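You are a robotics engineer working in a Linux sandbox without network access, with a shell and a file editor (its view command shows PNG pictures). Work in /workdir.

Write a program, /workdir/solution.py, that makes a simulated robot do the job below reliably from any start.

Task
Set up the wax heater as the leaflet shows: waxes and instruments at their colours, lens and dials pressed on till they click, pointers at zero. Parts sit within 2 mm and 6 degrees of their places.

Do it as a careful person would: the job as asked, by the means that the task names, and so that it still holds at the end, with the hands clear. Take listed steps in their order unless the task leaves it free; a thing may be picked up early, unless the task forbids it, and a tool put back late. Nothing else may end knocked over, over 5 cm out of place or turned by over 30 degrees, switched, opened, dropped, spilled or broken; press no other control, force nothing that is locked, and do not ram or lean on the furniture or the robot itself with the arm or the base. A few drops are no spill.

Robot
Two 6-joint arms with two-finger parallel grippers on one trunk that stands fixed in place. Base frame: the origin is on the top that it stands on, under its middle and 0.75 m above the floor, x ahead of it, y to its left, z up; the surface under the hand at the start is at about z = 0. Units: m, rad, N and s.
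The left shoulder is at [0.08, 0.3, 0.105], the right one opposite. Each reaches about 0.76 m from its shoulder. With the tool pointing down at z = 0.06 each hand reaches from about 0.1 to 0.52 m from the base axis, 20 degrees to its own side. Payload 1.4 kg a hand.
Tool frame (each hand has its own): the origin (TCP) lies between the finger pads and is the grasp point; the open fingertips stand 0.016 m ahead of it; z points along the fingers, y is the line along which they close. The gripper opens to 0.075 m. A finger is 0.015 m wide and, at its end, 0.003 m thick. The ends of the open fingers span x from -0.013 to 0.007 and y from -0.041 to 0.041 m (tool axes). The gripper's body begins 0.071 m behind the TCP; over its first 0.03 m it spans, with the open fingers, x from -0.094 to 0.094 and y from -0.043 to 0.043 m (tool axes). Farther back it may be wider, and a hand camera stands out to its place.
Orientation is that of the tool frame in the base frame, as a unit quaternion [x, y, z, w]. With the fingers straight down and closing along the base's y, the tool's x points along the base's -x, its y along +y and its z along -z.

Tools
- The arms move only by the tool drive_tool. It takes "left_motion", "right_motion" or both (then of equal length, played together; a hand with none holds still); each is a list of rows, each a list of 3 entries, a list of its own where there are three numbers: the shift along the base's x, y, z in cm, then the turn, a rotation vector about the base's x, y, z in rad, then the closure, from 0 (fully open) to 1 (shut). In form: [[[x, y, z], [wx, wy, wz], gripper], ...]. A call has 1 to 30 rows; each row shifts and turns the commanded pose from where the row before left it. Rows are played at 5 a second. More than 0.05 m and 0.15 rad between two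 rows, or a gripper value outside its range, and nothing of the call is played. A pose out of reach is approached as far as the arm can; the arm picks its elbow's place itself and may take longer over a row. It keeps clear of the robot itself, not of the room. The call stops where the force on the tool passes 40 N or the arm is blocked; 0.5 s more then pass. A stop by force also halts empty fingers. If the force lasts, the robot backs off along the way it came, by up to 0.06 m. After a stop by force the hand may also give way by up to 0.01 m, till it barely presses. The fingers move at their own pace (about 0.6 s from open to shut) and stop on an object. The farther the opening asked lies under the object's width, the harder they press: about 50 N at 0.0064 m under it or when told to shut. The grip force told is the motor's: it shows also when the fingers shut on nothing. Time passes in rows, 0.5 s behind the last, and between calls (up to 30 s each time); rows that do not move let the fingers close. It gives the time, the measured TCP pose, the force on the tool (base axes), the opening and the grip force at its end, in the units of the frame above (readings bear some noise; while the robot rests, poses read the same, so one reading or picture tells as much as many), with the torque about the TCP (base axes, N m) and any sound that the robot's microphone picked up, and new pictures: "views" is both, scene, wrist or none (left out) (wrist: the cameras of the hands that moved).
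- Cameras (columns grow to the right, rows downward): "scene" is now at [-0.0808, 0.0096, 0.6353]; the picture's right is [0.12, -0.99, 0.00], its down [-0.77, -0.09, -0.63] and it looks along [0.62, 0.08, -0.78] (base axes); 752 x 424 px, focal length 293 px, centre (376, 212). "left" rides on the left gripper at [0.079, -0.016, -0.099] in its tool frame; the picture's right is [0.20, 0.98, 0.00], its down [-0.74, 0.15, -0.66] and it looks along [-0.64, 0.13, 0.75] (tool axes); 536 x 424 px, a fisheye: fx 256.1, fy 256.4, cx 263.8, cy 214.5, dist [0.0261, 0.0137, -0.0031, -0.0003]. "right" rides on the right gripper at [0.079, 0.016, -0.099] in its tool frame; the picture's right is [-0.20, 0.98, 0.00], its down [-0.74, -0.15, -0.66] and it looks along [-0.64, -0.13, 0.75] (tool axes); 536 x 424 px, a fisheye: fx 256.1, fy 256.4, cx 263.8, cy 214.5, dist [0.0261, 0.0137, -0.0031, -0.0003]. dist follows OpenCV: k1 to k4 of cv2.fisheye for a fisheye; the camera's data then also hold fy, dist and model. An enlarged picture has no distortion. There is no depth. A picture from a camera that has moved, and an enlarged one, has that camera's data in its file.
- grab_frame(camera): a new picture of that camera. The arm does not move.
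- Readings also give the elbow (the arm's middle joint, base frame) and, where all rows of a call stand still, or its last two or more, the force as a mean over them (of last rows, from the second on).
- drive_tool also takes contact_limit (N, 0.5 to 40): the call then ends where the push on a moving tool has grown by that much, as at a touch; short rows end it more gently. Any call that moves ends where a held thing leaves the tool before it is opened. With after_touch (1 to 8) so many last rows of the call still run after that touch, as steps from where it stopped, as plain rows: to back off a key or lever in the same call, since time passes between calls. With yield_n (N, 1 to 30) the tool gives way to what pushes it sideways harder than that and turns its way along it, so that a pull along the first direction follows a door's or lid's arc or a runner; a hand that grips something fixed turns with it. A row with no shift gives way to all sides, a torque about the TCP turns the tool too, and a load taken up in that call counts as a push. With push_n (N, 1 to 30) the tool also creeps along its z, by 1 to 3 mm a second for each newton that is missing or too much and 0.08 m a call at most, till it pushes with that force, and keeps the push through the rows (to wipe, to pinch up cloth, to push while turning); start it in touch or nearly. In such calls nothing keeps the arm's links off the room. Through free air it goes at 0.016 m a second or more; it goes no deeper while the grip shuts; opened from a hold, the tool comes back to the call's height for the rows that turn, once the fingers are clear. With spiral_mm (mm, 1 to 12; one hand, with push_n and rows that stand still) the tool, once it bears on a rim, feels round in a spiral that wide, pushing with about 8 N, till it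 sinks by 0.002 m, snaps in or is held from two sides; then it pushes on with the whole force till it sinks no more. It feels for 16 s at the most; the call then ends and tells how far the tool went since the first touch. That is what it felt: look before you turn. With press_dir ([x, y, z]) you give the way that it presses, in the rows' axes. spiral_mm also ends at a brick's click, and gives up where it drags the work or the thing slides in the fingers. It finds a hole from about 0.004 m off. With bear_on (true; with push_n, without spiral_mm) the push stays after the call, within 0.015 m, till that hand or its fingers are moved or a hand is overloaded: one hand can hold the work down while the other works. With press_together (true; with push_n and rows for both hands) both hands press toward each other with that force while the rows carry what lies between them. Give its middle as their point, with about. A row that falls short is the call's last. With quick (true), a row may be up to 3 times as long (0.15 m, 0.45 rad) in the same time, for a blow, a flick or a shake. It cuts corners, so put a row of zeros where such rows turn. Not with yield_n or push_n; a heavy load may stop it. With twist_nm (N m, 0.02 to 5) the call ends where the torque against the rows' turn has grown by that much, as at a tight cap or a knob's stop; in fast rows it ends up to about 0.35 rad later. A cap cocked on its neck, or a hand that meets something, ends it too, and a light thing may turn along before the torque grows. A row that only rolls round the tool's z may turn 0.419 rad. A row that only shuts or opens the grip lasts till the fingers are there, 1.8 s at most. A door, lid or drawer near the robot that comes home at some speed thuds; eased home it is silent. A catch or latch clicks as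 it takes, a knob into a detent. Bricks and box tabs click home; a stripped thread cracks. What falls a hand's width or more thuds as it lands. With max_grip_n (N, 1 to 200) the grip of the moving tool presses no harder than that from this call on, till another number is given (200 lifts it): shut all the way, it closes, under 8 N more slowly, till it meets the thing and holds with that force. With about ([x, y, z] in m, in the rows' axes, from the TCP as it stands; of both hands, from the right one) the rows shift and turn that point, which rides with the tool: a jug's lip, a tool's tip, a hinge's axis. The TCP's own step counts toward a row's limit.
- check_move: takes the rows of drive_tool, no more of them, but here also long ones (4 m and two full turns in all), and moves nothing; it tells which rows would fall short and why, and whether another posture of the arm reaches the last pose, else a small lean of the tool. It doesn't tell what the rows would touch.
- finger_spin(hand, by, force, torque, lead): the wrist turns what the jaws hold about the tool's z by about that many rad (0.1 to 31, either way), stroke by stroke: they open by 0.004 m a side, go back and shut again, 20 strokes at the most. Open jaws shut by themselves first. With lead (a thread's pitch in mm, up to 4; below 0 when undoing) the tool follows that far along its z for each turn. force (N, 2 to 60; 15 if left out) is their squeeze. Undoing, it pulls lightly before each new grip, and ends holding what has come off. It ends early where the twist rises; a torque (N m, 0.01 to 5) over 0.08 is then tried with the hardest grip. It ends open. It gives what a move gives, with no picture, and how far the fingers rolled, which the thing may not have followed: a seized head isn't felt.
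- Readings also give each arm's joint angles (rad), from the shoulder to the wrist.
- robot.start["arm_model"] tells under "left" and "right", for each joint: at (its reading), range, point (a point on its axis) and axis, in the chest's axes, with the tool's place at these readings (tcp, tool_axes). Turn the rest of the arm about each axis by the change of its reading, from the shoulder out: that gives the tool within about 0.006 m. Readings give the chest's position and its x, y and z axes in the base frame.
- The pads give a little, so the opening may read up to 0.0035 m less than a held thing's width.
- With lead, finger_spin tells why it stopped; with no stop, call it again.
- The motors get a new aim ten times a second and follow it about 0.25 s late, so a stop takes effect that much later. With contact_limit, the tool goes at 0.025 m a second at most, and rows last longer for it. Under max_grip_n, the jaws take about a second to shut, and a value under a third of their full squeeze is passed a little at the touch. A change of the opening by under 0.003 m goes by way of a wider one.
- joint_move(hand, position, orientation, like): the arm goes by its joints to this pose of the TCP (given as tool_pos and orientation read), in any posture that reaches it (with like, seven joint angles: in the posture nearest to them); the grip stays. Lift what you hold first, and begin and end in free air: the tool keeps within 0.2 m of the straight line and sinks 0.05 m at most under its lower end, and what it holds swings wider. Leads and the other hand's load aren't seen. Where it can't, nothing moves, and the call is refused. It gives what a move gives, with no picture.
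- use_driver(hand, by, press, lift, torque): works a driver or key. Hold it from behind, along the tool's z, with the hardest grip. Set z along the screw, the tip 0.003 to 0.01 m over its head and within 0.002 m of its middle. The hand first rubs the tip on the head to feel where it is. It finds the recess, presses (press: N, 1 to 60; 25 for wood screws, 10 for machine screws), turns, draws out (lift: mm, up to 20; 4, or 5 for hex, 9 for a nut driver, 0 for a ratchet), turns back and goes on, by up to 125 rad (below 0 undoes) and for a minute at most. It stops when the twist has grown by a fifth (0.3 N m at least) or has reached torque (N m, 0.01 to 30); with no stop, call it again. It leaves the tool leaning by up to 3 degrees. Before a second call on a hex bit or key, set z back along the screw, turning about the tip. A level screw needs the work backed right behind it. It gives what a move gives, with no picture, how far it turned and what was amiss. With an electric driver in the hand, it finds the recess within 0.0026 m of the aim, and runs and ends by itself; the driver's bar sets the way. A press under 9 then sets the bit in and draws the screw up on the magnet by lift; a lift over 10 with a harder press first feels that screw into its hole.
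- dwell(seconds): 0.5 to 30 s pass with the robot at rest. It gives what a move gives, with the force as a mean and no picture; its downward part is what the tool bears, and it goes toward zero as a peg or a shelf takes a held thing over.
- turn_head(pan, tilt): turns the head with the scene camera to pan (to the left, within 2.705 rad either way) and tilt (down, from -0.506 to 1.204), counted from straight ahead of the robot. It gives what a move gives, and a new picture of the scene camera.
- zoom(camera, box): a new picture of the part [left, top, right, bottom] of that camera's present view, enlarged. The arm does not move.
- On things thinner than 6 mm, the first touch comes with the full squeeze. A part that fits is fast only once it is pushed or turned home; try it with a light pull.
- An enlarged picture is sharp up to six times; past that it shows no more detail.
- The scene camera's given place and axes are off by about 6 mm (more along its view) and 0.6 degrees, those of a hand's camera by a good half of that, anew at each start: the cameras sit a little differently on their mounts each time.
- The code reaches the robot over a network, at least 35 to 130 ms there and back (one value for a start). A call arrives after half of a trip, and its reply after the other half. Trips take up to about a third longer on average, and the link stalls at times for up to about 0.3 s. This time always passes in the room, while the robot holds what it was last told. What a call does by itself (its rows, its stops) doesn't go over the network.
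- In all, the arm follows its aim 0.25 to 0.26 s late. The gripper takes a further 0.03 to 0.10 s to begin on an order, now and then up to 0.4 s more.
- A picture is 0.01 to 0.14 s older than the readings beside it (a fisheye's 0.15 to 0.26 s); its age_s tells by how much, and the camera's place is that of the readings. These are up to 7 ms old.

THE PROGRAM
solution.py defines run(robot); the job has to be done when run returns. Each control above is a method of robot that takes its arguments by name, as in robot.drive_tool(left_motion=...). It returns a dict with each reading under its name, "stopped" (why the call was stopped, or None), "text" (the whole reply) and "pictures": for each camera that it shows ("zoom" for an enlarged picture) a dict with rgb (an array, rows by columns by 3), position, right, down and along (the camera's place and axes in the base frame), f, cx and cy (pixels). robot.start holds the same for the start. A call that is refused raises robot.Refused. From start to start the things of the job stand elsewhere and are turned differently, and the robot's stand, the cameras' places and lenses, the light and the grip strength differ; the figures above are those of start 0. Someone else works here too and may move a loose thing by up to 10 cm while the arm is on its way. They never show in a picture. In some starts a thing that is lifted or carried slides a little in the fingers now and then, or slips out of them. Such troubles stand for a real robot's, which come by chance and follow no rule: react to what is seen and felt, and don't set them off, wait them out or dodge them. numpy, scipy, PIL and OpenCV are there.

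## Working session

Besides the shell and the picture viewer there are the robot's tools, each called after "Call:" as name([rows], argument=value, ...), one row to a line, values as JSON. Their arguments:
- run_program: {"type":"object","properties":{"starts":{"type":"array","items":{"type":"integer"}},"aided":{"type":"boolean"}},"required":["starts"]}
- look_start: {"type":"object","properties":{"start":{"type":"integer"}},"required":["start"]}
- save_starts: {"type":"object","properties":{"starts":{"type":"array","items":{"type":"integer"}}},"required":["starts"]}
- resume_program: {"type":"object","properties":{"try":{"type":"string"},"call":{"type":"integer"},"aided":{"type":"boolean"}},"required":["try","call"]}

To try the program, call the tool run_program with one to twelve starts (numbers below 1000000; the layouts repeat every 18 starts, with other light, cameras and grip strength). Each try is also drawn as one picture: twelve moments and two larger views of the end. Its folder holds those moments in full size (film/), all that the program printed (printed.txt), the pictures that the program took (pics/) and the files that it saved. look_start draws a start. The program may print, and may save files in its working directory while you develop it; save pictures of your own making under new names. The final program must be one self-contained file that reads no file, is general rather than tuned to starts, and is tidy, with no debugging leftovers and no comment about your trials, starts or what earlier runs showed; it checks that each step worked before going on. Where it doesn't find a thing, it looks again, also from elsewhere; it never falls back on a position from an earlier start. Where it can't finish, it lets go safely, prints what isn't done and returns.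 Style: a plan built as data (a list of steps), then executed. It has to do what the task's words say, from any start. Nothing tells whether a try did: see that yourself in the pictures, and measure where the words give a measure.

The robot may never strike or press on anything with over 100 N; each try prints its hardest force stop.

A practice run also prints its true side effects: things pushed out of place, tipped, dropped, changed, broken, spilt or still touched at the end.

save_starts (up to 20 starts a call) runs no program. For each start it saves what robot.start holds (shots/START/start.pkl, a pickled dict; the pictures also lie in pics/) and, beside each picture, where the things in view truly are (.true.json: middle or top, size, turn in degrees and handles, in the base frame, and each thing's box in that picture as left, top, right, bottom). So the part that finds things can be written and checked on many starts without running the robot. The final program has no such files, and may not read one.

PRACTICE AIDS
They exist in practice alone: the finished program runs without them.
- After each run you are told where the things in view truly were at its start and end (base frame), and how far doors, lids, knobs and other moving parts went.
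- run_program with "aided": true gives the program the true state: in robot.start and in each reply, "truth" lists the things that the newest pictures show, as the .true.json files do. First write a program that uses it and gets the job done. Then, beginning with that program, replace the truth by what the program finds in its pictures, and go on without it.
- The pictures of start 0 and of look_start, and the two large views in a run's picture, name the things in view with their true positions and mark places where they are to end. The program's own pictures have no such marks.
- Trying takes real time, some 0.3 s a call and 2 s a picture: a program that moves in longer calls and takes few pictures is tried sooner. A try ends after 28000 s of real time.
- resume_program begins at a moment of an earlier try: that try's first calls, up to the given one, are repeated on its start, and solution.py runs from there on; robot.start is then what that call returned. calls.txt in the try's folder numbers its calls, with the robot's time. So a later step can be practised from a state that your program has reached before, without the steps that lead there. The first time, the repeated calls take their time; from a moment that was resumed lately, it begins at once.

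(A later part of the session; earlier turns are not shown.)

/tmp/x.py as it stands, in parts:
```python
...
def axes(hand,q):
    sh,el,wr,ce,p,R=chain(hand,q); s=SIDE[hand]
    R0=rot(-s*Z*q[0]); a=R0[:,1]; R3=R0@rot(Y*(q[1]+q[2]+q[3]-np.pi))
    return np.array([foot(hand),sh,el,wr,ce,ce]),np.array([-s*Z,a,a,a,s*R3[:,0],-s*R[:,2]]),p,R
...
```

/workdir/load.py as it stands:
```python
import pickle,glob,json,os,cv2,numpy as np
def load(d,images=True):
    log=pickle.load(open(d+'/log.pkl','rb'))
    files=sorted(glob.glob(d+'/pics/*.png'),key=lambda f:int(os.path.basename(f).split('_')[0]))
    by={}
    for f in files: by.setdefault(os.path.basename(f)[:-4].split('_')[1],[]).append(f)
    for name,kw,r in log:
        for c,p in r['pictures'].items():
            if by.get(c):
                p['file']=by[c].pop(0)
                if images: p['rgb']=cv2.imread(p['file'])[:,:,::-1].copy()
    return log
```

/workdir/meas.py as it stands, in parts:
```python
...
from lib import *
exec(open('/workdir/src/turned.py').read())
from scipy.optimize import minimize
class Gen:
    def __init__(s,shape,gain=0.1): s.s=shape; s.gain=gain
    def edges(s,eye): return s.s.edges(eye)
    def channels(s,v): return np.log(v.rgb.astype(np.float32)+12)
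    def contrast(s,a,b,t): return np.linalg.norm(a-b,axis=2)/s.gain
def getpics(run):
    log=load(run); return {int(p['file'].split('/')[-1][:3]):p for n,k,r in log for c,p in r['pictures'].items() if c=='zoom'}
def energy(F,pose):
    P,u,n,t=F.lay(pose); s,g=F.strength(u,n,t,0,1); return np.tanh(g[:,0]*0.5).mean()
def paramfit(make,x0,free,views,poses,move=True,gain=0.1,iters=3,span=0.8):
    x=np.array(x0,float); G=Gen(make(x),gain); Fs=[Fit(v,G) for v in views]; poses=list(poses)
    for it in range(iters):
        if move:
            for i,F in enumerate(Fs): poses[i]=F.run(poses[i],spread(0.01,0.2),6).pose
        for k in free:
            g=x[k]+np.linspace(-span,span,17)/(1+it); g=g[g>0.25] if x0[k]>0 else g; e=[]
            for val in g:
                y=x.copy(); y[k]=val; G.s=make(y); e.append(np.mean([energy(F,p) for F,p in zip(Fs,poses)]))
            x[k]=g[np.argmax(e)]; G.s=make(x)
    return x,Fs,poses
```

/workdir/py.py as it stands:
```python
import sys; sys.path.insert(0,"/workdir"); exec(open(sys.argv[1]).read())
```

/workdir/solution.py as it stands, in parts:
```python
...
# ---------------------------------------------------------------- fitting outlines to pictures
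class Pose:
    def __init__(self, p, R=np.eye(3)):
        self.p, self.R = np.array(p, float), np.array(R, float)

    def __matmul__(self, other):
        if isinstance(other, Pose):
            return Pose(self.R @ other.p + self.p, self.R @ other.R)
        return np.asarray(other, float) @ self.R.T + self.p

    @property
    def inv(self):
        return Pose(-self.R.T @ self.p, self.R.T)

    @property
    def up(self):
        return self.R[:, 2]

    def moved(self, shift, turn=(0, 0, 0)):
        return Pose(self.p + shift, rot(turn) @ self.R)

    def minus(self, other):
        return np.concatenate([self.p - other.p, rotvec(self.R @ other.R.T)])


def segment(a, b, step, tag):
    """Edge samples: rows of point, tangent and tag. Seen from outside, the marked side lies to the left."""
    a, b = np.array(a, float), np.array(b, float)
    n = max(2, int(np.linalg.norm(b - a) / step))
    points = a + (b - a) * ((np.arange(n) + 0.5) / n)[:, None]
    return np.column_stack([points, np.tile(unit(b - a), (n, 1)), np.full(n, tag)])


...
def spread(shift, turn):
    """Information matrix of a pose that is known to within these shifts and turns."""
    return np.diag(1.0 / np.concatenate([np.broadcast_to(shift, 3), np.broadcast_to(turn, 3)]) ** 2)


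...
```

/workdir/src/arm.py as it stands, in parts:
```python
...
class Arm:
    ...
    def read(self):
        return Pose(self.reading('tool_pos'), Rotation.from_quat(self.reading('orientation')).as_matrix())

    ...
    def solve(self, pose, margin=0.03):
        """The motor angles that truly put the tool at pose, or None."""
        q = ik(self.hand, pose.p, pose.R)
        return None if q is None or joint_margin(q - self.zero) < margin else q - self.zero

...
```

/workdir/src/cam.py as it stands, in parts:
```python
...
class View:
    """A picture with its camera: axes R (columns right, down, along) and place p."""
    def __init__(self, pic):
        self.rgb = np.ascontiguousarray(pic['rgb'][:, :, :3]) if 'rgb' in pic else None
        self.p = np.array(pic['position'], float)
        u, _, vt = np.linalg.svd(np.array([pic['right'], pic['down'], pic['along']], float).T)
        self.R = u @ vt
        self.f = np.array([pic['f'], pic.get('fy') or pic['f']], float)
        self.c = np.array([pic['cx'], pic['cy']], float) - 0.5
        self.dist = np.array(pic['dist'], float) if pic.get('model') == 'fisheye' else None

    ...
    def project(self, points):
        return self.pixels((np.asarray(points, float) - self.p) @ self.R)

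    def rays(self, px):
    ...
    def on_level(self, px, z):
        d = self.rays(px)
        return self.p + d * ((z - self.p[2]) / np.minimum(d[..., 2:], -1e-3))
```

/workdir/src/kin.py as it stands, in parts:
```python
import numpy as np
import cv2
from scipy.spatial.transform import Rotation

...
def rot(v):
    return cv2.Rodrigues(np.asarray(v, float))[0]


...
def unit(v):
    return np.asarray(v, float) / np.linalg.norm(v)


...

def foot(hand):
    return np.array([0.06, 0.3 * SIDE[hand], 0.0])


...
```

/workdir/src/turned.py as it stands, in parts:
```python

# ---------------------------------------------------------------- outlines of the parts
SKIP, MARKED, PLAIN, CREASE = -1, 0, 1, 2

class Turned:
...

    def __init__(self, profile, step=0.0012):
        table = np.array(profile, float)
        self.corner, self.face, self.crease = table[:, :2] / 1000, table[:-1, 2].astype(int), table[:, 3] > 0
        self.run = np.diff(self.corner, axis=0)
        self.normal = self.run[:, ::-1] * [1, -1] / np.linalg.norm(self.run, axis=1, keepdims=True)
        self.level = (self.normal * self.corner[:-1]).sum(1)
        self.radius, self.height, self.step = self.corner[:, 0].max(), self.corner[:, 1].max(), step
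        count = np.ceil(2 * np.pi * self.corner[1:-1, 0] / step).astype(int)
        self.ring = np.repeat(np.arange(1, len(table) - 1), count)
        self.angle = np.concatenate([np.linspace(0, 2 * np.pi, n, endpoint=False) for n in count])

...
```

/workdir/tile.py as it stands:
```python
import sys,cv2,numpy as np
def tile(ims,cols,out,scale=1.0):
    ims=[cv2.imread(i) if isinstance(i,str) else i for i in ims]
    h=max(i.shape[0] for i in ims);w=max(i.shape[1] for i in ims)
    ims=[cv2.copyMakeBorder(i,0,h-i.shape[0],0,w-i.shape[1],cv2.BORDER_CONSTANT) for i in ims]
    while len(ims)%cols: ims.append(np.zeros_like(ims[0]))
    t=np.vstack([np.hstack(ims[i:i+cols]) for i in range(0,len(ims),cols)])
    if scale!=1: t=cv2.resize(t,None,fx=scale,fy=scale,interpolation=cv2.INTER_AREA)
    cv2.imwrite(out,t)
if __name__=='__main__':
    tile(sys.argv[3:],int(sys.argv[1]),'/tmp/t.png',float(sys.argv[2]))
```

View /tmp/t.png

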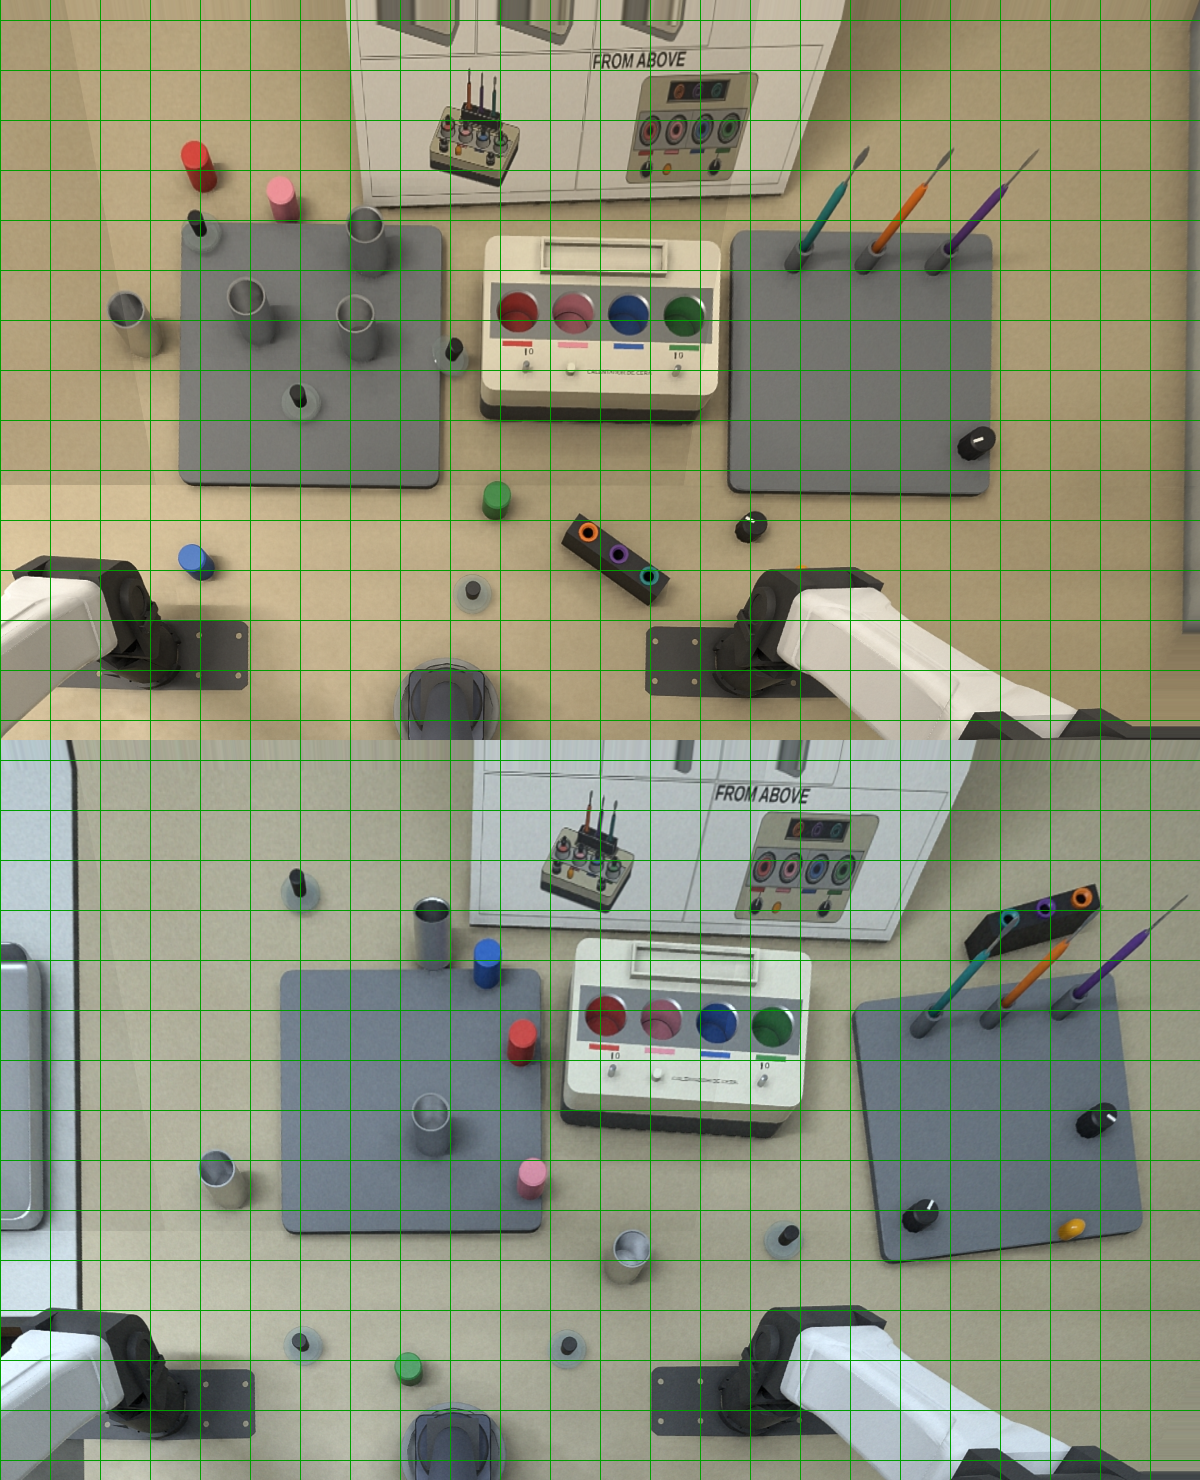

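```bash
cd /workdir
mkdir -p old; cp src/*.py old/
cat > src/fit.py <<'EOF'


# ---------------------------------------------------------------- fitting outlines to pictures
def segment(a, b, step, tag):
    """Edge samples: rows of point, tangent and tag. Seen from outside, the marked side lies to the left."""
    a, b = np.array(a, float), np.array(b, float)
    n = max(1, int(np.linalg.norm(b - a) / step + 0.5))
    points = a + (b - a) * ((np.arange(n) + 0.5) / n)[:, None]
    return np.column_stack([points, np.tile(unit(b - a), (n, 1)), np.full(n, tag)])


def circle(centre, radius, n, tag):
    a = 2 * np.pi * (np.arange(n) + 0.5) / n
    c, s, o = np.cos(a), np.sin(a), np.zeros(n)
    return np.column_stack([np.column_stack([c, s, o]) * radius + centre, -s, c, o, np.full(n, tag)])


def rectangle(x0, x1, y0, y1, z, step, tag):
    c = [(x0, y0, z), (x1, y0, z), (x1, y1, z), (x0, y1, z)]
    return np.vstack([segment(c[i], c[(i + 1) % 4], step, tag) for i in range(4)])


def sample(image, px):
    px = px.astype(np.float32)
    return cv2.remap(image, px[..., 0], px[..., 1], cv2.INTER_LINEAR, borderMode=cv2.BORDER_REPLICATE)


def spread(shift, turn):
    """Information matrix of a pose that is known to within these shifts and turns."""
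    return np.diag(1.0 / np.concatenate([np.broadcast_to(shift, 3), np.broadcast_to(turn, 3)]) ** 2)


# A tone tells how an edge looks: weights for the relative step in red, green and blue toward the
# marked side, a weight for the step's size, and how much the edge counts in a fit's score.
def step_tone(inner, outer):
    step = np.log(np.divide(inner, outer))
    gain = 1 / (0.2 * np.linalg.norm(step))
    return [*(2 * gain * unit(step)), -gain, 1]


def hue_tone(chroma):
    step = np.array([chroma[0], 0, chroma[1]])
    return [*(unit(step - step.mean()) / (0.05 + 0.07 * np.linalg.norm(step))), 0.8, 1]


DARK_TONE, LIGHT_TONE = [-2.4, -2.4, -2.4, 0, 1], [1.6, 1.6, 1.6, 0, 1]
PLAIN_TONE, CREASE_TONE = [0, 0, 0, 12, 1], [0, 0, 0, 12, 0.3]


class Fit:
    """Moves a shape till its edges lie on a picture's edges."""

    def __init__(self, view, shape, screens=()):
        self.view, self.shape, self.screens = view, shape, screens
        self.tones = np.array(shape.tones, np.float32)
        self.pose, self.info, self.score, self.seen = None, np.zeros((6, 6)), 0.0, 0.0

    def lay(self, pose, most=260):
        """The visible edge samples: points, pixels, normals (toward the marked side) and tones."""
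        view = self.view
        edges = self.shape.edges(pose.inv @ view.p)
        edges = edges[::len(edges) // most + 1]
        P = pose @ edges[:, :3]
        u = view.project(P)
        t = view.project(P + edges[:, 3:6] @ pose.R.T * 1e-4) - u
        t /= np.linalg.norm(t, axis=1, keepdims=True) + 1e-12
        ok = view.shows(P, u)
        for screen in self.screens:
            ok &= ~screen.hides(P, view.p)
        self.seen = ok.mean() if len(ok) else 0.0
        return P[ok], u[ok], np.column_stack([t[:, 1], -t[:, 0]])[ok], self.tones[edges[ok, 6].astype(int)]

    @staticmethod
    def contrast(step, tones):
        return np.einsum('nkc,nc->nk', step, tones[:, :3]) + np.sqrt((step * step).sum(2)) * tones[:, 3:4]

    def strength(self, u, n, tones, half, step):
        """How well the picture matches each edge at offsets along its normal."""
        s = np.arange(-half - 3, half + 4) * step
        at, image = u[:, None] + n[:, None] * s[None, :, None], self.view.blurred(step)
        line = sum(sample(image, at + n[:, None, ::-1] * [k, -k]) for k in (-1.3 * step, 0, 1.3 * step)) / 3
        return s[3:-3], self.contrast((line[:, 4:-2] - line[:, 2:-4]) / ((line[:, 6:] + line[:, :-6]) / 2 + 15), tones)

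    def run(self, pose, info, reach, prior=None):
        """Refines pose, searching reach pixels around the edges. info tells how well prior is known."""
        prior = prior or pose
        self.pose, self.score = pose, 0.0
        stages = [reach]
        while stages[-1] > 3.1:
            stages.append(max(3.0, stages[-1] * 0.55))
        for reach in stages + stages[-1:]:
            P, u, n, tones = self.lay(pose)
            if len(P) < 10:
                return self
            step = 1 if reach <= 9 else 2 if reach <= 20 else 4
            s, g = self.strength(u, n, tones, int(np.ceil(reach / step)) + 1, step)
            left, mid, right = g[:, :-2], g[:, 1:-1], g[:, 2:]
            peak = np.where((mid >= left) & (mid > right), np.tanh(np.maximum(mid, 0)) ** 2, 0)
            where = s[1:-1] + step * np.clip(0.5 * (left - right) / np.minimum(left - 2 * mid + right, -1e-9), -0.5, 0.5)
            slope = ((self.view.project(P + np.eye(3)[:, None] * 1e-5) - u) * n).sum(2).T * 1e5
            J = np.hstack([slope, np.cross(P - pose.p, slope)])
            off, d = pose.minus(prior), np.zeros(6)
            for width in np.geomspace(reach * 0.6, max(0.8, reach * 0.2), 5):
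                like = peak * np.exp(-0.5 * ((where - (J @ d)[:, None]) / width) ** 2)
                like /= like.sum(1, keepdims=True) + 0.08
                weight = like.sum(1) * min(1.0, 60.0 / len(P)) / (0.6 * width) ** 2
                goal = (like * where).sum(1) / (like.sum(1) + 1e-9)
                H = J.T @ (J * weight[:, None])
                d = np.linalg.solve(H + info, J.T @ (weight * goal) - info @ off)
            pose = pose.moved(d[:3], d[3:])
        slack = max(1.0, 2e-4 * np.linalg.norm(slope, axis=1).mean())
        support = (peak * np.exp(-0.5 * ((where - (J @ d)[:, None]) / slack) ** 2)).max(1)
        self.pose, self.info, self.score = pose, H, float(np.average(support, weights=tones[:, 4]))
        return self

    def search(self, pose, reach, step=2):
        """Shifts pose across the line of sight to where its outline meets the most edges; gives it and a score."""
        P, u, n, tones = self.lay(pose, 90)
        if len(P) < 10:
            return pose, 0.0
        g = np.arange(-(reach // step), reach // step + 1) * step
        shifts = np.stack(np.meshgrid(g, g), -1).reshape(-1, 2)
        a, b = (sample(self.view.blurred(step), (u + n * k * step)[:, None] + shifts) for k in (1, -1))
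        match = np.tanh(np.maximum(self.contrast((a - b) / ((a + b) / 2 + 15), tones), 0))
        total = tones[:, 4] @ match / tones[:, 4].sum() * (1 - 0.08 * (shifts ** 2).sum(1) / reach ** 2)
        mid = P.mean(0)
        ray = self.view.rays(self.view.project(mid) + shifts[np.argmax(total)])
        return pose.moved(self.view.p + ray * np.linalg.norm(mid - self.view.p) - mid), float(total.max())

    def scale(self, point):
        """Pixels per metre at a point."""
        return self.view.f[0] / max(0.03, (point - self.view.p) @ self.view.R[:, 2])

    def near(self, poses, reach, info, keep=1):
        """The best fit within about reach metres of any of these poses."""
        scale = self.scale(poses[0].p)
        step = 2 if scale * reach < 40 else 4 if scale * reach < 130 else 8
        found = sorted((self.search(p, max(step, scale * reach), step) for p in poses), key=lambda f: -f[1])
        fits = [copy.copy(self).run(pose, info, max(5.0, 0.003 * scale)) for pose, _ in found[:keep]]
        return max(fits, key=lambda f: f.score)
EOF
python3 - <<'EOF'
import re
k=open('src/kin.py').read()
k=k.replace("import numpy as np\nimport cv2\n","import copy\n\nimport cv2\nimport numpy as np\n")
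old=open('old/fit.py').read()
pose=old[old.index('class Pose:'):old.index('def segment')]
k=k.replace("def foot(hand):",pose+'''class Solid:
    """A box about its pose's origin or, if round, an upright cylinder."""

    def __init__(self, pose, half, is_round=False):
        self.pose, self.half, self.is_round = pose, np.array(half, float), is_round

    def distance(self, points):
        d = np.abs((points - self.pose.p) @ self.pose.R)
        if self.is_round:
            d = np.stack([np.hypot(d[..., 0], d[..., 1]), d[..., 2]], -1) - self.half[1:]
        else:
            d = d - self.half
        return np.linalg.norm(np.maximum(d, 0), axis=-1) + np.minimum(d.max(-1), 0)

    def hides(self, points, eye):
        """Whether the box lies between each point and the eye."""
        p, d = (points - self.pose.p) @ self.pose.R, (eye - points) @ self.pose.R + 1e-12
        a, b = (-self.half - p) / d, (self.half - p) / d
        return np.maximum(np.minimum(a, b).max(-1), 0) < np.minimum(np.maximum(a, b).min(-1), 1)

    def corners(self):
        if self.is_round:
            a = np.arange(16) * np.pi / 8
            ring = [(x, y, z) for x, y in zip(np.cos(a), np.sin(a)) for z in (-1, 1)]
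        else:
            ring = [(x, y, z) for x in (-1, 1) for y in (-1, 1) for z in (-1, 1)]
        return self.pose @ (ring * self.half)


def foot(hand):''')
open('src/kin.py','w').write(k)
c=open('src/cam.py').read()
c=c.replace("""        self.rgb = np.ascontiguousarray(pic['rgb'][:, :, :3]) if 'rgb' in pic else None
""","""        self.rgb = np.ascontiguousarray(pic['rgb'][:, :, :3])
""").replace("else None\n\n    def bend","else None\n        self.blurs, self.mask = {}, None\n\n    def bend")
c+='''
    def blurred(self, step):
        if step not in self.blurs:
            self.blurs[step] = cv2.GaussianBlur(self.rgb.astype(np.float32), (0, 0), 0.7 * step)
        return self.blurs[step]

    def shows(self, points, px):
        """Whether these points, at these pixels, lie in the picture and outside its mask."""
        h, w = self.rgb.shape[:2]
        ok = (px[..., 0] > 3) & (px[..., 0] < w - 4) & (px[..., 1] > 3) & (px[..., 1] < h - 4)
        ok &= (points - self.p) @ self.R[:, 2] > 0.01
        if self.mask is not None:
            ok[ok] = self.mask[px[ok][:, 1].astype(int), px[ok][:, 0].astype(int)] == 0
        return ok

    def paint(self, mask, points, grow=0):
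        """Marks in mask the convex hull of these points."""
        points = points[(points - self.p) @ self.R[:, 2] > 0.02]
        if len(points) > 2:
            hull = cv2.convexHull(np.clip(self.project(points), -2e4, 2e4).round().astype(np.int32))
            cv2.fillConvexPoly(mask, hull, 1)
            cv2.polylines(mask, [hull], True, 1, 2 * int(grow) + 1)
        return mask

    def blank(self):
        return np.zeros(self.rgb.shape[:2], np.uint8)


def stitch(views, f):
    """One view from enlarged pictures of the same camera."""
    ends = np.array([[-v.c / v.f, (np.array(v.rgb.shape[1::-1]) - 1 - v.c) / v.f] for v in views])
    low, high = ends[:, 0].min(0), ends[:, 1].max(0)
    whole, size = copy.copy(views[0]), tuple(int(n) for n in (high - low) * f)
    whole.f, whole.c, whole.blurs = np.array([f, f], float), -low * f, {}
    total, weight = np.zeros((*size[::-1], 3), np.float32), np.zeros(size[::-1], np.float32)
    for v in views:
        k = f / v.f[0]
        M = np.column_stack([np.eye(2) * k, whole.c - k * v.c])
        fade = cv2.distanceTransform(np.pad(np.ones(np.subtract(v.rgb.shape[:2], 2), np.uint8), 1), cv2.DIST_L1, 3)
        fade = cv2.warpAffine(fade + 0.01, M, size)
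        total += cv2.warpAffine(v.rgb, M, size, borderMode=cv2.BORDER_REPLICATE) * fade[..., None]
        weight += fade
    whole.rgb = (total / (weight[..., None] + 1e-9) + 0.5).astype(np.uint8)
    return whole
'''
open('src/cam.py','w').write(c)
t=open('src/turned.py').read()
t=t.replace("# ---------------------------------------------------------------- outlines of the parts\nSKIP, MARKED, PLAIN, CREASE = -1, 0, 1, 2","# ---------------------------------------------------------------- outlines\nSKIP, MARKED, PLAIN, CREASE, WHITE = -1, 0, 1, 2, 3")
t=t.replace("def __init__(self, profile, step=0.0012):\n","def __init__(self, profile, tone=DARK_TONE, step=0.0012):\n        self.tones = [tone, PLAIN_TONE, CREASE_TONE, LIGHT_TONE]\n")
t=t.replace("self.radius, self.height, self.step = self.corner[:, 0].max(), self.corner[:, 1].max(), step","self.step = step")
open('src/turned.py','w').write(t)
EOF
cat > src/shapes.py <<'EOF'


class Marks:
    """Fixed edges on a flat top."""

    def __init__(self, rows, tones):
        self.rows, self.tones = np.vstack(rows), tones

    def edges(self, eye):
        return self.rows


class DialShape(Turned):
    """The dial, with its pointer along y."""

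    def __init__(self):
        super().__init__([(0, 0, MARKED, 0), (12.5, 0, MARKED, 0), (12.5, 11, SKIP, 0), (12, 11.01, MARKED, 0),
                          (12, 14.7, MARKED, 1), (10.7, 16, MARKED, 1), (0, 16, SKIP, 0)])
        self.pointer = rectangle(-0.0011, 0.0011, 0.001, 0.0105, 0.016, 0.0007, WHITE)

    def edges(self, eye):
        return np.vstack([super().edges(eye), self.pointer[:len(self.pointer) * (eye[2] > 0.03)]])


# Chroma: the logarithms of red and of blue over green, in neutral light.
CHROMA = {'red': (0.97, -0.08), 'pink': (0.41, 0.10), 'blue': (-0.55, 0.56), 'green': (-0.60, -0.50),
          'amber': (0.45, -1.5), 'orange': (0.75, -0.95), 'purple': (0.45, 0.8), 'teal': (-1.1, 0.0)}
TABLE_CHROMA, CREAM_CHROMA = np.array([0.075, -0.16]), np.array([0.035, -0.09])
WAXES, HANDLES = ('red', 'pink', 'blue', 'green'), ('orange', 'purple', 'teal')
RING_X, RING_TOP = (-0.036, 0.0, 0.036), 0.030


class StandShape:
    """The stand, with x from its orange ring to its teal one."""
    HALF = np.array([0.054, 0.011, 0.014])

    def __init__(self):
        self.tones = [DARK_TONE, PLAIN_TONE, CREASE_TONE] + [hue_tone(CHROMA[c]) for c in HANDLES]
        self.rings = np.vstack([circle((x, 0, RING_TOP), 0.009, 30, 3 + i) for i, x in enumerate(RING_X)]
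                               + [circle((x, 0, RING_TOP - 0.002), 0.005, 14, MARKED) for x in RING_X])
        faces = [(s * np.eye(3)[i], i) for i in range(3) for s in (1, -1)]
        self.sides = []
        for a, i in faces:
            for b, j in faces:
                if i != j:
                    middle, along = (a + b + Z) * self.HALF, np.cross(a, b) * self.HALF
                    self.sides.append((a, b, middle, segment(middle - along, middle + along, 0.002, MARKED)))

    def edges(self, eye):
        rows = [rows for a, b, middle, rows in self.sides if (eye - middle) @ a > 0 >= (eye - middle) @ b]
        if unit(eye - Z * RING_TOP)[2] > 0.25:
            rows.append(self.rings)
        return np.vstack(rows)


DECK, WELL_DEPTH = 0.046, 0.022
WELL_X, WELL_Y = (-0.078, -0.026, 0.026, 0.078), 0.002
HEATER_HALF = np.array([0.11, 0.072, DECK / 2])


class HeaterShape:
    """The marks on the heater's deck. Its axes: x toward the green well, y toward the stand."""
    CREAM, GREY = (215, 208, 185), (140, 142, 140)
    BARS = ((205, 80, 72), (232, 142, 160), (65, 110, 180), (72, 140, 78))
    WELLS = ((120, 45, 42), (145, 78, 95), (35, 62, 115), (45, 90, 50))

    def __init__(self, filled=()):
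        rows = [rectangle(-0.10385, 0.10385, -0.0239, 0.0278, DECK, 0.004, 0)]
        self.tones = [step_tone(self.GREY, self.CREAM)]
        for x, bar in zip(WELL_X, self.BARS):
            rows.append(rectangle(x - 0.014, x + 0.014, -0.031, -0.026, DECK, 0.002, len(self.tones)))
            self.tones.append(step_tone(bar, self.CREAM))
        rows += [rectangle(x - 0.00075, x + 0.00075, -0.0389, -0.0329, DECK, 0.002, len(self.tones)) for x in (-0.07, 0.07)]
        self.tones.append(step_tone((90, 88, 80), self.CREAM))
        rim = [((-0.098, -0.072), (0.098, -0.072)), ((0.11, -0.06), (0.11, 0.06)),
               ((0.098, 0.072), (-0.098, 0.072)), ((-0.11, 0.06), (-0.11, -0.06))]
        rows += [segment((*a, DECK), (*b, DECK), 0.005, len(self.tones)) for a, b in rim]
        self.tones.append([3, 3, 4, 0, 1])
        self.flat, self.lips = np.vstack(rows), np.zeros((0, 7))
        for i, (x, well) in enumerate(zip(WELL_X, self.WELLS)):
            if i not in filled:
                self.lips = np.vstack([self.lips, circle((x, WELL_Y, DECK - 0.0019), 0.0186, 32, len(self.tones))])
                self.tones.append(step_tone(well, self.GREY))

    def edges(self, eye):
        sight = eye - self.lips[:, :3]
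        in_view = self.lips[:, 4] * sight[:, 0] - self.lips[:, 3] * sight[:, 1] < 0.7 * sight[:, 2]
        return np.vstack([self.flat, self.lips[in_view]])
EOF
cat > lib.py <<'EOF'
import sys,os
sys.path.insert(0,'/workdir')
from load import load
from tile import tile
for f in 'kin cam fit turned shapes parts survey space'.split():
    if os.path.exists(f'/workdir/src/{f}.py'): exec(compile(open(f'/workdir/src/{f}.py').read(),f'/workdir/src/{f}.py','exec'))
np.set_printoptions(precision=4,suppress=True,linewidth=170)
def draw(fit,pose=None,scale=1,im=None,col=(0,255,0),rad=6):
    if im is None: im=cv2.resize(fit.view.rgb[:,:,::-1],None,fx=scale,fy=scale,interpolation=cv2.INTER_CUBIC).copy()
    P,u,n,t=fit.lay(pose or fit.pose,2000)
    for a in u: cv2.circle(im,tuple(np.round(((a+.5)*scale-.5)*8).astype(int)),rad,col,-1,cv2.LINE_AA,3)
    return im
def pano(d):
    log=load(d if '/' in str(d) else f'/workdir/runs/008_start{d}')
    return stitch([View(r['pictures']['zoom']) for a,k,r in log if a=='zoom' and k['camera']=='scene'][:6],900),log
EOF
python3 - <<'EOF'
s=open('meas.py').read()
a=s.index('class Gen'); b=s.index('def getpics')
s=s[:a]+s[b:]
s=s.replace("exec(open('/workdir/src/turned.py').read())\n","").replace("G=Gen(make(x),gain); Fs=[Fit(v,G) for v in views]","Fs=[Fit(v,make(x)) for v in views]")
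s=s.replace("y[k]=val; G.s=make(y); e.append","y[k]=val; sh=make(y); [setattr(F,'shape',sh) for F in Fs]; e.append").replace("x[k]=g[np.argmax(e)]; G.s=make(x)","x[k]=g[np.argmax(e)]; sh=make(x); [setattr(F,'shape',sh) for F in Fs]")
s=s.replace("P,u,n,t=F.lay(pose);","P,u,n,t=F.lay(pose,2000);")
open('meas.py','w').write(s)
EOF
cat > /tmp/a.py <<'EOF'
from meas import *
p6=getpics('runs/006_start3'); p7=getpics('runs/007_start3')
class St(StandShape):
    def __init__(s,x):
        s.HALF=np.array([0.054,0.011,x[0]/2000]); super().__init__()
        s.rings=np.vstack([circle((k*x[1]/1000,0,x[2]/1000),x[3]/1000,50,3+i) for i,k in enumerate((-1,0,1))]+[circle((k*x[1]/1000,0,x[4]/1000),x[5]/1000,30,0) for k in (-1,0,1)])
vs=[View(p6[n]) for n in (191,197,204)]; P=[]; x0=[28,36,30,9,28,5]
for v,px in zip(vs,((110,255),(103,255),(240,100))):
    c=v.on_level(np.array(px,float),0.03)
    F=Fit(v,St(x0)).near([Pose(v.p+(c-v.p)*k-Z*0.03,rot(Z*a)) for a in np.radians([-6,-3,0,3,6,9]) for k in (0.9,0.95,1,1.05,1.1)],0.005,spread(0.01,0.1),6); P.append(F.pose); print(F.score)
x,Fs,P=paramfit(St,x0,range(6),vs,P,True,iters=6,span=2.5); print(x,[F.score for F in Fs]); ims=[draw(F) for F in Fs]
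for n in (177,): ims.append(View(p6[n]).rgb[:,:,::-1])
tile(ims,4,'/tmp/t.png',0.7)
# colours
for n,pts in ((191,((110,200),(200,400),(40,70))),(164,((135,300),)),(177,((45,150),(440,90),(252,200)))):
    v=View(p6[n]); 
    for p in pts: c=v.rgb[p[1]-2:p[1]+3,p[0]-2:p[0]+3].mean((0,1)); print(n,c,np.log(c[[0,2]]/c[1]))
EOF
python3 py.py /tmp/a.py
```

```text
0.6976001737166841
0.6061370810262199
0.7372816912505594
[28.3333 36.4531 30.1667  9.0521 28.5208  5.1562] [0.7409404064583517, 0.6965919221664034, 0.7485264936653023]
191 [40.92 23.04 59.28] [0.5744 0.945 ]
191 [10.56 44.76 46.48] [-1.4442  0.0377]
191 [57.88 47.24 40.96] [ 0.2031 -0.1426]
164 [121.24  59.12  21.04] [ 0.7182 -1.0331]
177 [58.64 39.56 74.64] [0.3936 0.6349]
177 [19.8 55.  55. ] [-1.0217  0.    ]
177 [96.28 48.32 19.56] [ 0.6894 -0.9044]
```

View /tmp/t.png

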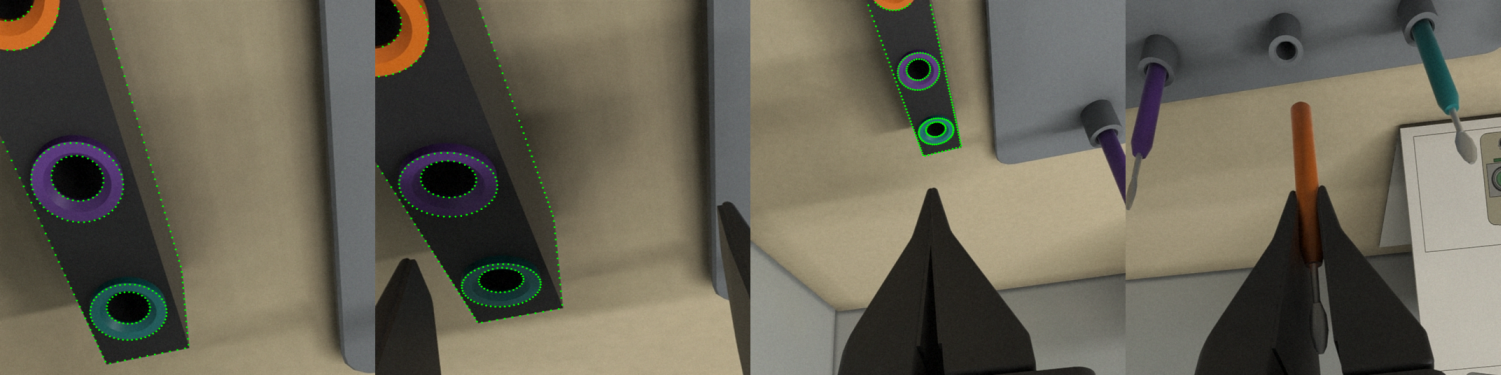

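```bash
cd /workdir; cat > /tmp/a.py <<'EOF'
from meas import *
import pickle,json
ims=[]
def grid(im,ra,rb,s,stepa=5):
    for u in range(ra[0],ra[1],stepa): cv2.line(im,(int((u-ra[0])*s),0),(int((u-ra[0])*s),12 if u%10 else 2000),(0,200,0),1)
    for u in range(rb[0],rb[1],10): y=int((rb[1]-u)*s); cv2.line(im,(0,y),(2000,y),(0,200,0),1); cv2.putText(im,str(u),(0,y),0,.4,(255,0,0))
    return im
p7=getpics('runs/007_start3'); p6=getpics('runs/006_start3')
for p,c in ((p7[149],(0.434,-0.186)),(p7[153],(0.432,-0.326))):
    v=View(p); c=np.array([*c,0.008])+[-0.006,0.003,0.007]; a=unit(np.cross(c-v.p,Z)); s=6
    U,V=np.meshgrid(np.arange(-20,20,1/s),np.arange(120,-10,-1/s))
    ims.append(grid(sample(v.rgb[:,:,::-1].copy(),v.project(c+U[...,None]*a/1000+V[...,None]*Z/1000)),(-20,20),(-10,120),s))
log=load('runs/008_start0')
fz=[r['pictures']['zoom'] for a,k,r in log if a=='zoom' and k['camera']!='scene'][:4]
tile([View(p).rgb[:,:,::-1] for p in fz],2,'/tmp/u.png',780/1072); ims=[np.hstack(ims),cv2.imread('/tmp/u.png')]
cv2.imwrite('/tmp/t.png',np.hstack([i[:780] for i in ims]))
# leaflet in start 0 picture
s=pickle.load(open('shots/0/start.pkl','rb')); v=View(s['pictures']['scene'])
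bl,br=v.on_level(np.array([[311,186],[460,185.]]),0); print(bl,br,np.linalg.norm(bl-br))
for px,b in (((306.5,70),bl),((467.5,73),br)):
    d=v.rays(np.array(px)); al=unit(br-bl); t=((b-v.p)@al)/(d@al); print(v.p+d*t-b)
d1,d2=v.rays(np.array([306.5,70])),v.rays(np.array([467.5,73])); 
for z in np.arange(0.2,0.34,0.02): a,b=v.on_level(np.array([[306.5,70],[467.5,73]]),z); print(round(z,2),np.linalg.norm(a-b).round(3),((a+b-bl-br)/2).round(3))
EOF
python3 py.py /tmp/a.py
```

```text
[0.5046 0.2752 0.    ] [ 0.5623 -0.1696  0.    ] 0.44860581188849086
[0.2203 0.0286 0.2424]
[0.1837 0.0238 0.2495]
0.2 0.503 [0.299 0.032 0.2  ]
0.22 0.48 [0.257 0.029 0.22 ]
0.24 0.457 [0.215 0.025 0.24 ]
0.26 0.434 [0.173 0.022 0.26 ]
0.28 0.41 [0.131 0.018 0.28 ]
0.3 0.387 [0.089 0.015 0.3  ]
0.32 0.364 [0.047 0.011 0.32 ]
0.34 0.341 [0.005 0.008 0.34 ]
```

View /tmp/t.png

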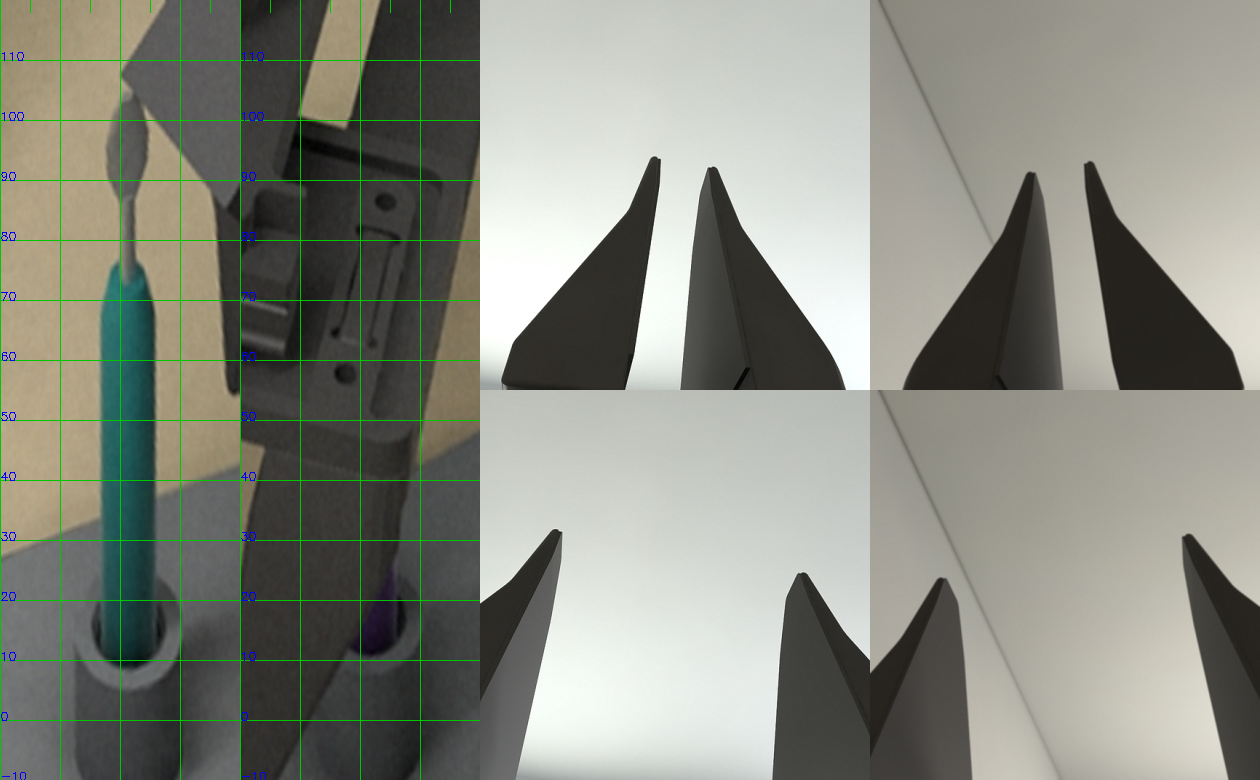

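```bash
cd /workdir
python3 - <<'EOF'
s=open('src/shapes.py').read()
s=s.replace('''class DialShape''','''class Lofted:
    """A dark solid through rectangles at rising heights: rows of z, x0, x1, y0 and y1, in mm."""
    tones = [DARK_TONE]

    def __init__(self, sections, step):
        self.rings = np.array([[(x0, y0, z), (x1, y0, z), (x1, y1, z), (x0, y1, z)] for z, x0, x1, y0, y1 in sections]) / 1000
        last = len(sections) - 1
        faces = [[(0, i) for i in (3, 2, 1, 0)], [(last, i) for i in range(4)]]
        faces += [[(k, i), (k, (i + 1) % 4), (k + 1, (i + 1) % 4), (k + 1, i)] for k in range(last) for i in range(4)]
        corners = np.array([[self.rings[c] for c in face] for face in faces])
        self.middle, self.normal = corners.mean(1), np.cross(corners[:, 2] - corners[:, 0], corners[:, 3] - corners[:, 1])
        owner = {(face[i - 1], face[i]): n for n, face in enumerate(faces) for i in range(4)}
        self.sides = [(n, owner[b, a], segment(self.rings[a], self.rings[b], step, MARKED)) for (a, b), n in owner.items()]

    def edges(self, eye):
        seen = ((eye - self.middle) * self.normal).sum(1) > 0
        return np.vstack([np.zeros((0, 7))] + [rows for near, far, rows in self.sides if seen[near] and not seen[far]])


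class Fingers:
    """Both fingers at an opening, in the tool's axes."""
    tones = [DARK_TONE]
    SECTIONS = ((-54, -72, 9, 2.5, 24), (-12, -33, 7.5, 1, 7.5), (14.5, -7.5, 6.5, 0, 2.5), (16, -5, 5, 0, 2))

    def __init__(self, opening):
        half = opening * 500
        self.both = [Lofted([(z, x0, x1, *sorted((s * (y0 + half), s * (y1 + half)))) for z, x0, x1, y0, y1 in self.SECTIONS],
                            0.0006) for s in (1, -1)]

    def edges(self, eye):
        rows = np.vstack([finger.edges(eye) for finger in self.both])
        return rows[rows[:, 2] > -0.03]


class DialShape''')
a=s.index('class StandShape'); b=s.index('DECK, WELL_DEPTH')
s=s[:a]+'''class StandShape(Lofted):
    """The stand, with x from its orange ring to its teal one."""
    tones = [DARK_TONE] + [hue_tone(CHROMA[c]) for c in HANDLES]

    def __init__(self):
        super().__init__([(0, -54, 54, -11, 11), (28, -54, 54, -11, 11)], 0.002)
        self.collars = np.vstack([circle((x, 0, RING_TOP), 0.009, 30, 1 + i) for i, x in enumerate(RING_X)]
                                 + [circle((x, 0, RING_TOP - 0.0018), 0.0051, 14, MARKED) for x in RING_X])

    def edges(self, eye):
        return np.vstack([super().edges(eye), self.collars[:len(self.collars) * (unit(eye - Z * RING_TOP)[2] > 0.25)]])


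'''+s[b:]
open('src/shapes.py','w').write(s)
EOF
cat > /tmp/a.py <<'EOF'
from meas import *
data=[]
for n in range(9):
    log=load(f'runs/008_start{n}'); last=None; k0=0; D={'left':[],'right':[]}
    for a,k,r in log:
        if 'left_tool_pos' in r: last=r
        if a=='zoom' and k['camera']!='scene' and len(D[k['camera']])<2:
            h=k['camera']; v=View(r['pictures']['zoom']); T=Pose(last[h+'_tool_pos'],Rotation.from_quat(last[h+'_orientation']).as_matrix())
            e=T.inv@Pose(v.p,v.R); v.p,v.R=e.p,e.R; D[h].append((v,last[h+'_grip_width']))
    data+=[D['left'],D['right']]
def mk(x,w):
    Fingers.SECTIONS=((-54,x[0],x[1],x[2],x[3]),(x[4],x[5],x[6],x[7],x[8]),(x[9],x[10],x[11],0,x[12]),(16,x[13],x[14],x[16],x[15])); return Fingers(w)
x=np.array([-72,9,2.5,24,-12,-33,7.5,1,7.5,14.5,-7.5,6.5,2.5,-5,5,2,0.2])
I0=spread(0.004,0.006)
P=[Pose([0,0,0])]*len(data)
for it in range(5):
    sc=[]
    for i,d in enumerate(data):
        F=[Fit(v,mk(x,w)) for v,w in d]
        p=F[0].near([P[i]],0.008,I0).pose if it==0 else P[i]
        a=F[0].run(p,I0,12 if it==0 else 5,Pose([0,0,0])); b=F[1].run(a.pose,I0+a.info,16 if it==0 else 5); P[i]=b.pose; sc.append((a.score,b.score))
    M=np.array([p.minus(Pose([0,0,0])) for p in P]); print(np.mean(sc,0),M.mean(0)*1000,M.std(0)*1000)
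    for k in range(len(x)):
        if k==11: continue
        g=x[k]+np.linspace(-1,1,7)*(3 if k in(0,4,5,3) else 1)/(1+it*0.7); e=[]
        for val in g:
            y=x.copy(); y[k]=val; e.append(np.mean([energy(Fit(v,mk(y,w)),p) for d,p in zip(data[:6],P) for v,w in d]))
        x[k]=g[np.argmax(e)]
    print(np.round(x,1).tolist())
tile([draw(Fit(v,mk(x,w)),P[i]) for i in (0,3) for v,w in data[i]],4,'/tmp/t.png',0.7)
EOF
time python3 py.py /tmp/a.py
```

```text
[0.7011 0.4526] [ 0.9592 -0.2138 -0.6018 -0.4681 19.2717  0.2035] [ 3.453   2.2251  4.1048  4.04    3.6825 15.4466]
[-69.0, 8.7, 3.2, 24.0, -12.0, -32.0, 7.2, 1.0, 7.5, 15.2, -7.5, 6.5, 2.5, -6.0, 4.7, 1.0, 0.2]
[0.7602 0.6372] [ 0.9761 -0.2105 -0.7692 -0.4308  3.9364  0.2026] [3.4685 2.2193 4.1324 4.9661 4.3001 8.1548]
[-67.2, 8.1, 3.4, 24.0, -12.6, -32.0, 7.2, 1.0, 7.7, 15.8, -6.9, 6.5, 2.5, -6.6, 4.1, 0.4, 0.0]
[0.7956 0.7632] [ 0.7772 -0.2159 -0.5646 -0.0923 -0.7075  0.0567] [3.4754 2.2369 4.1385 5.3654 4.0249 7.125 ]
[-66.0, 7.9, 3.4, 24.0, -12.6, -31.6, 7.0, 0.9, 7.7, 15.8, -6.5, 6.5, 2.8, -6.2, 4.5, -0.0, 0.0]
[0.8813 0.8116] [ 0.6457 -0.2167 -0.4239 -0.1115 -7.2712  0.1665] [3.4767 2.2402 4.143  5.6953 3.9051 7.1897]
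[-65.0, 7.7, 3.4, 24.0, -12.6, -31.3, 6.9, 0.9, 7.7, 15.8, -6.3, 6.5, 2.9, -5.8, 4.5, -0.0, 0.0]
[0.8979 0.8361] [ 0.5565 -0.2151 -0.1876 -0.2267 -9.7674  0.1627] [3.4801 2.2472 4.1483 5.5982 3.6887 6.8085]
[-65.3, 7.7, 3.4, 24.0, -12.6, -31.0, 6.8, 0.8, 7.7, 15.6, -6.0, 6.5, 3.0, -5.6, 4.5, 0.1, 0.0]
real	0m52.563s
user	0m50.424s
sys	0m2.263s
```

View /tmp/t.png

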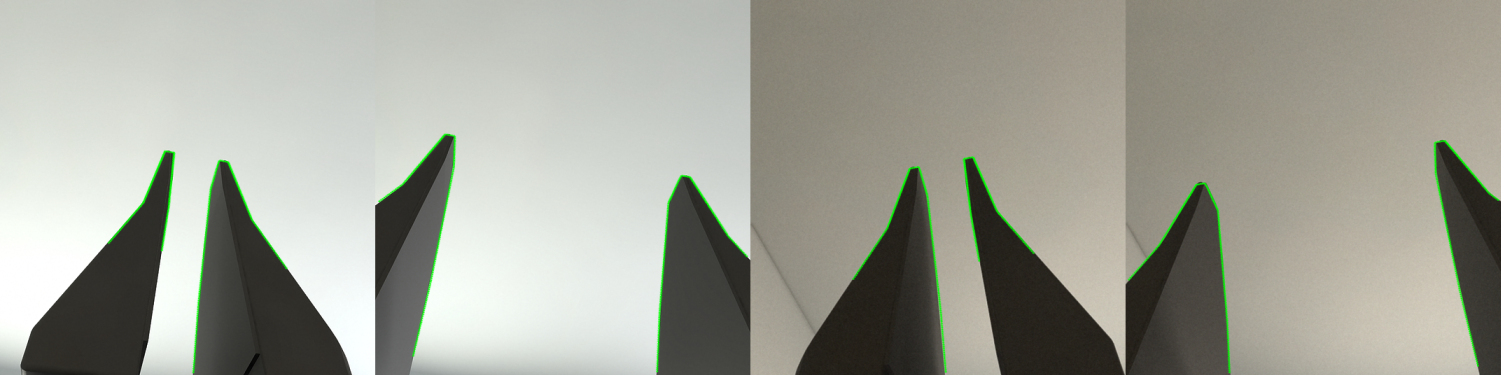

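```bash
cd /workdir; sed -i 's/^I0=spread(0.004,0.006)/I0=spread(0.004,0.0002)/; s/^x=np.array(.*/x=np.array([-66,8.7,3,24,-12.6,-31.5,7.2,0.8,7.7,14.8,-7,6.5,3,-5.5,5,2,0.1])/; s/if k==11: continue/if k in (11,9,15,16): continue/; s/for it in range(5)/for it in range(3)/; s/^tile(.*//' /tmp/a.py; python3 py.py /tmp/a.py | tail -2
```

```text
[0.8359 0.7402] [ 0.1966 -0.2223  0.489  -0.0724  0.0343 -0.0575] [3.4947 2.2911 4.0955 0.2907 0.0556 0.4899]
[-65.2, 7.6, 3.7, 25.0, -13.6, -30.5, 7.5, 0.8, 7.7, 14.8, -5.8, 6.5, 3.1, -3.5, 6.2, 2.0, 0.1]
```

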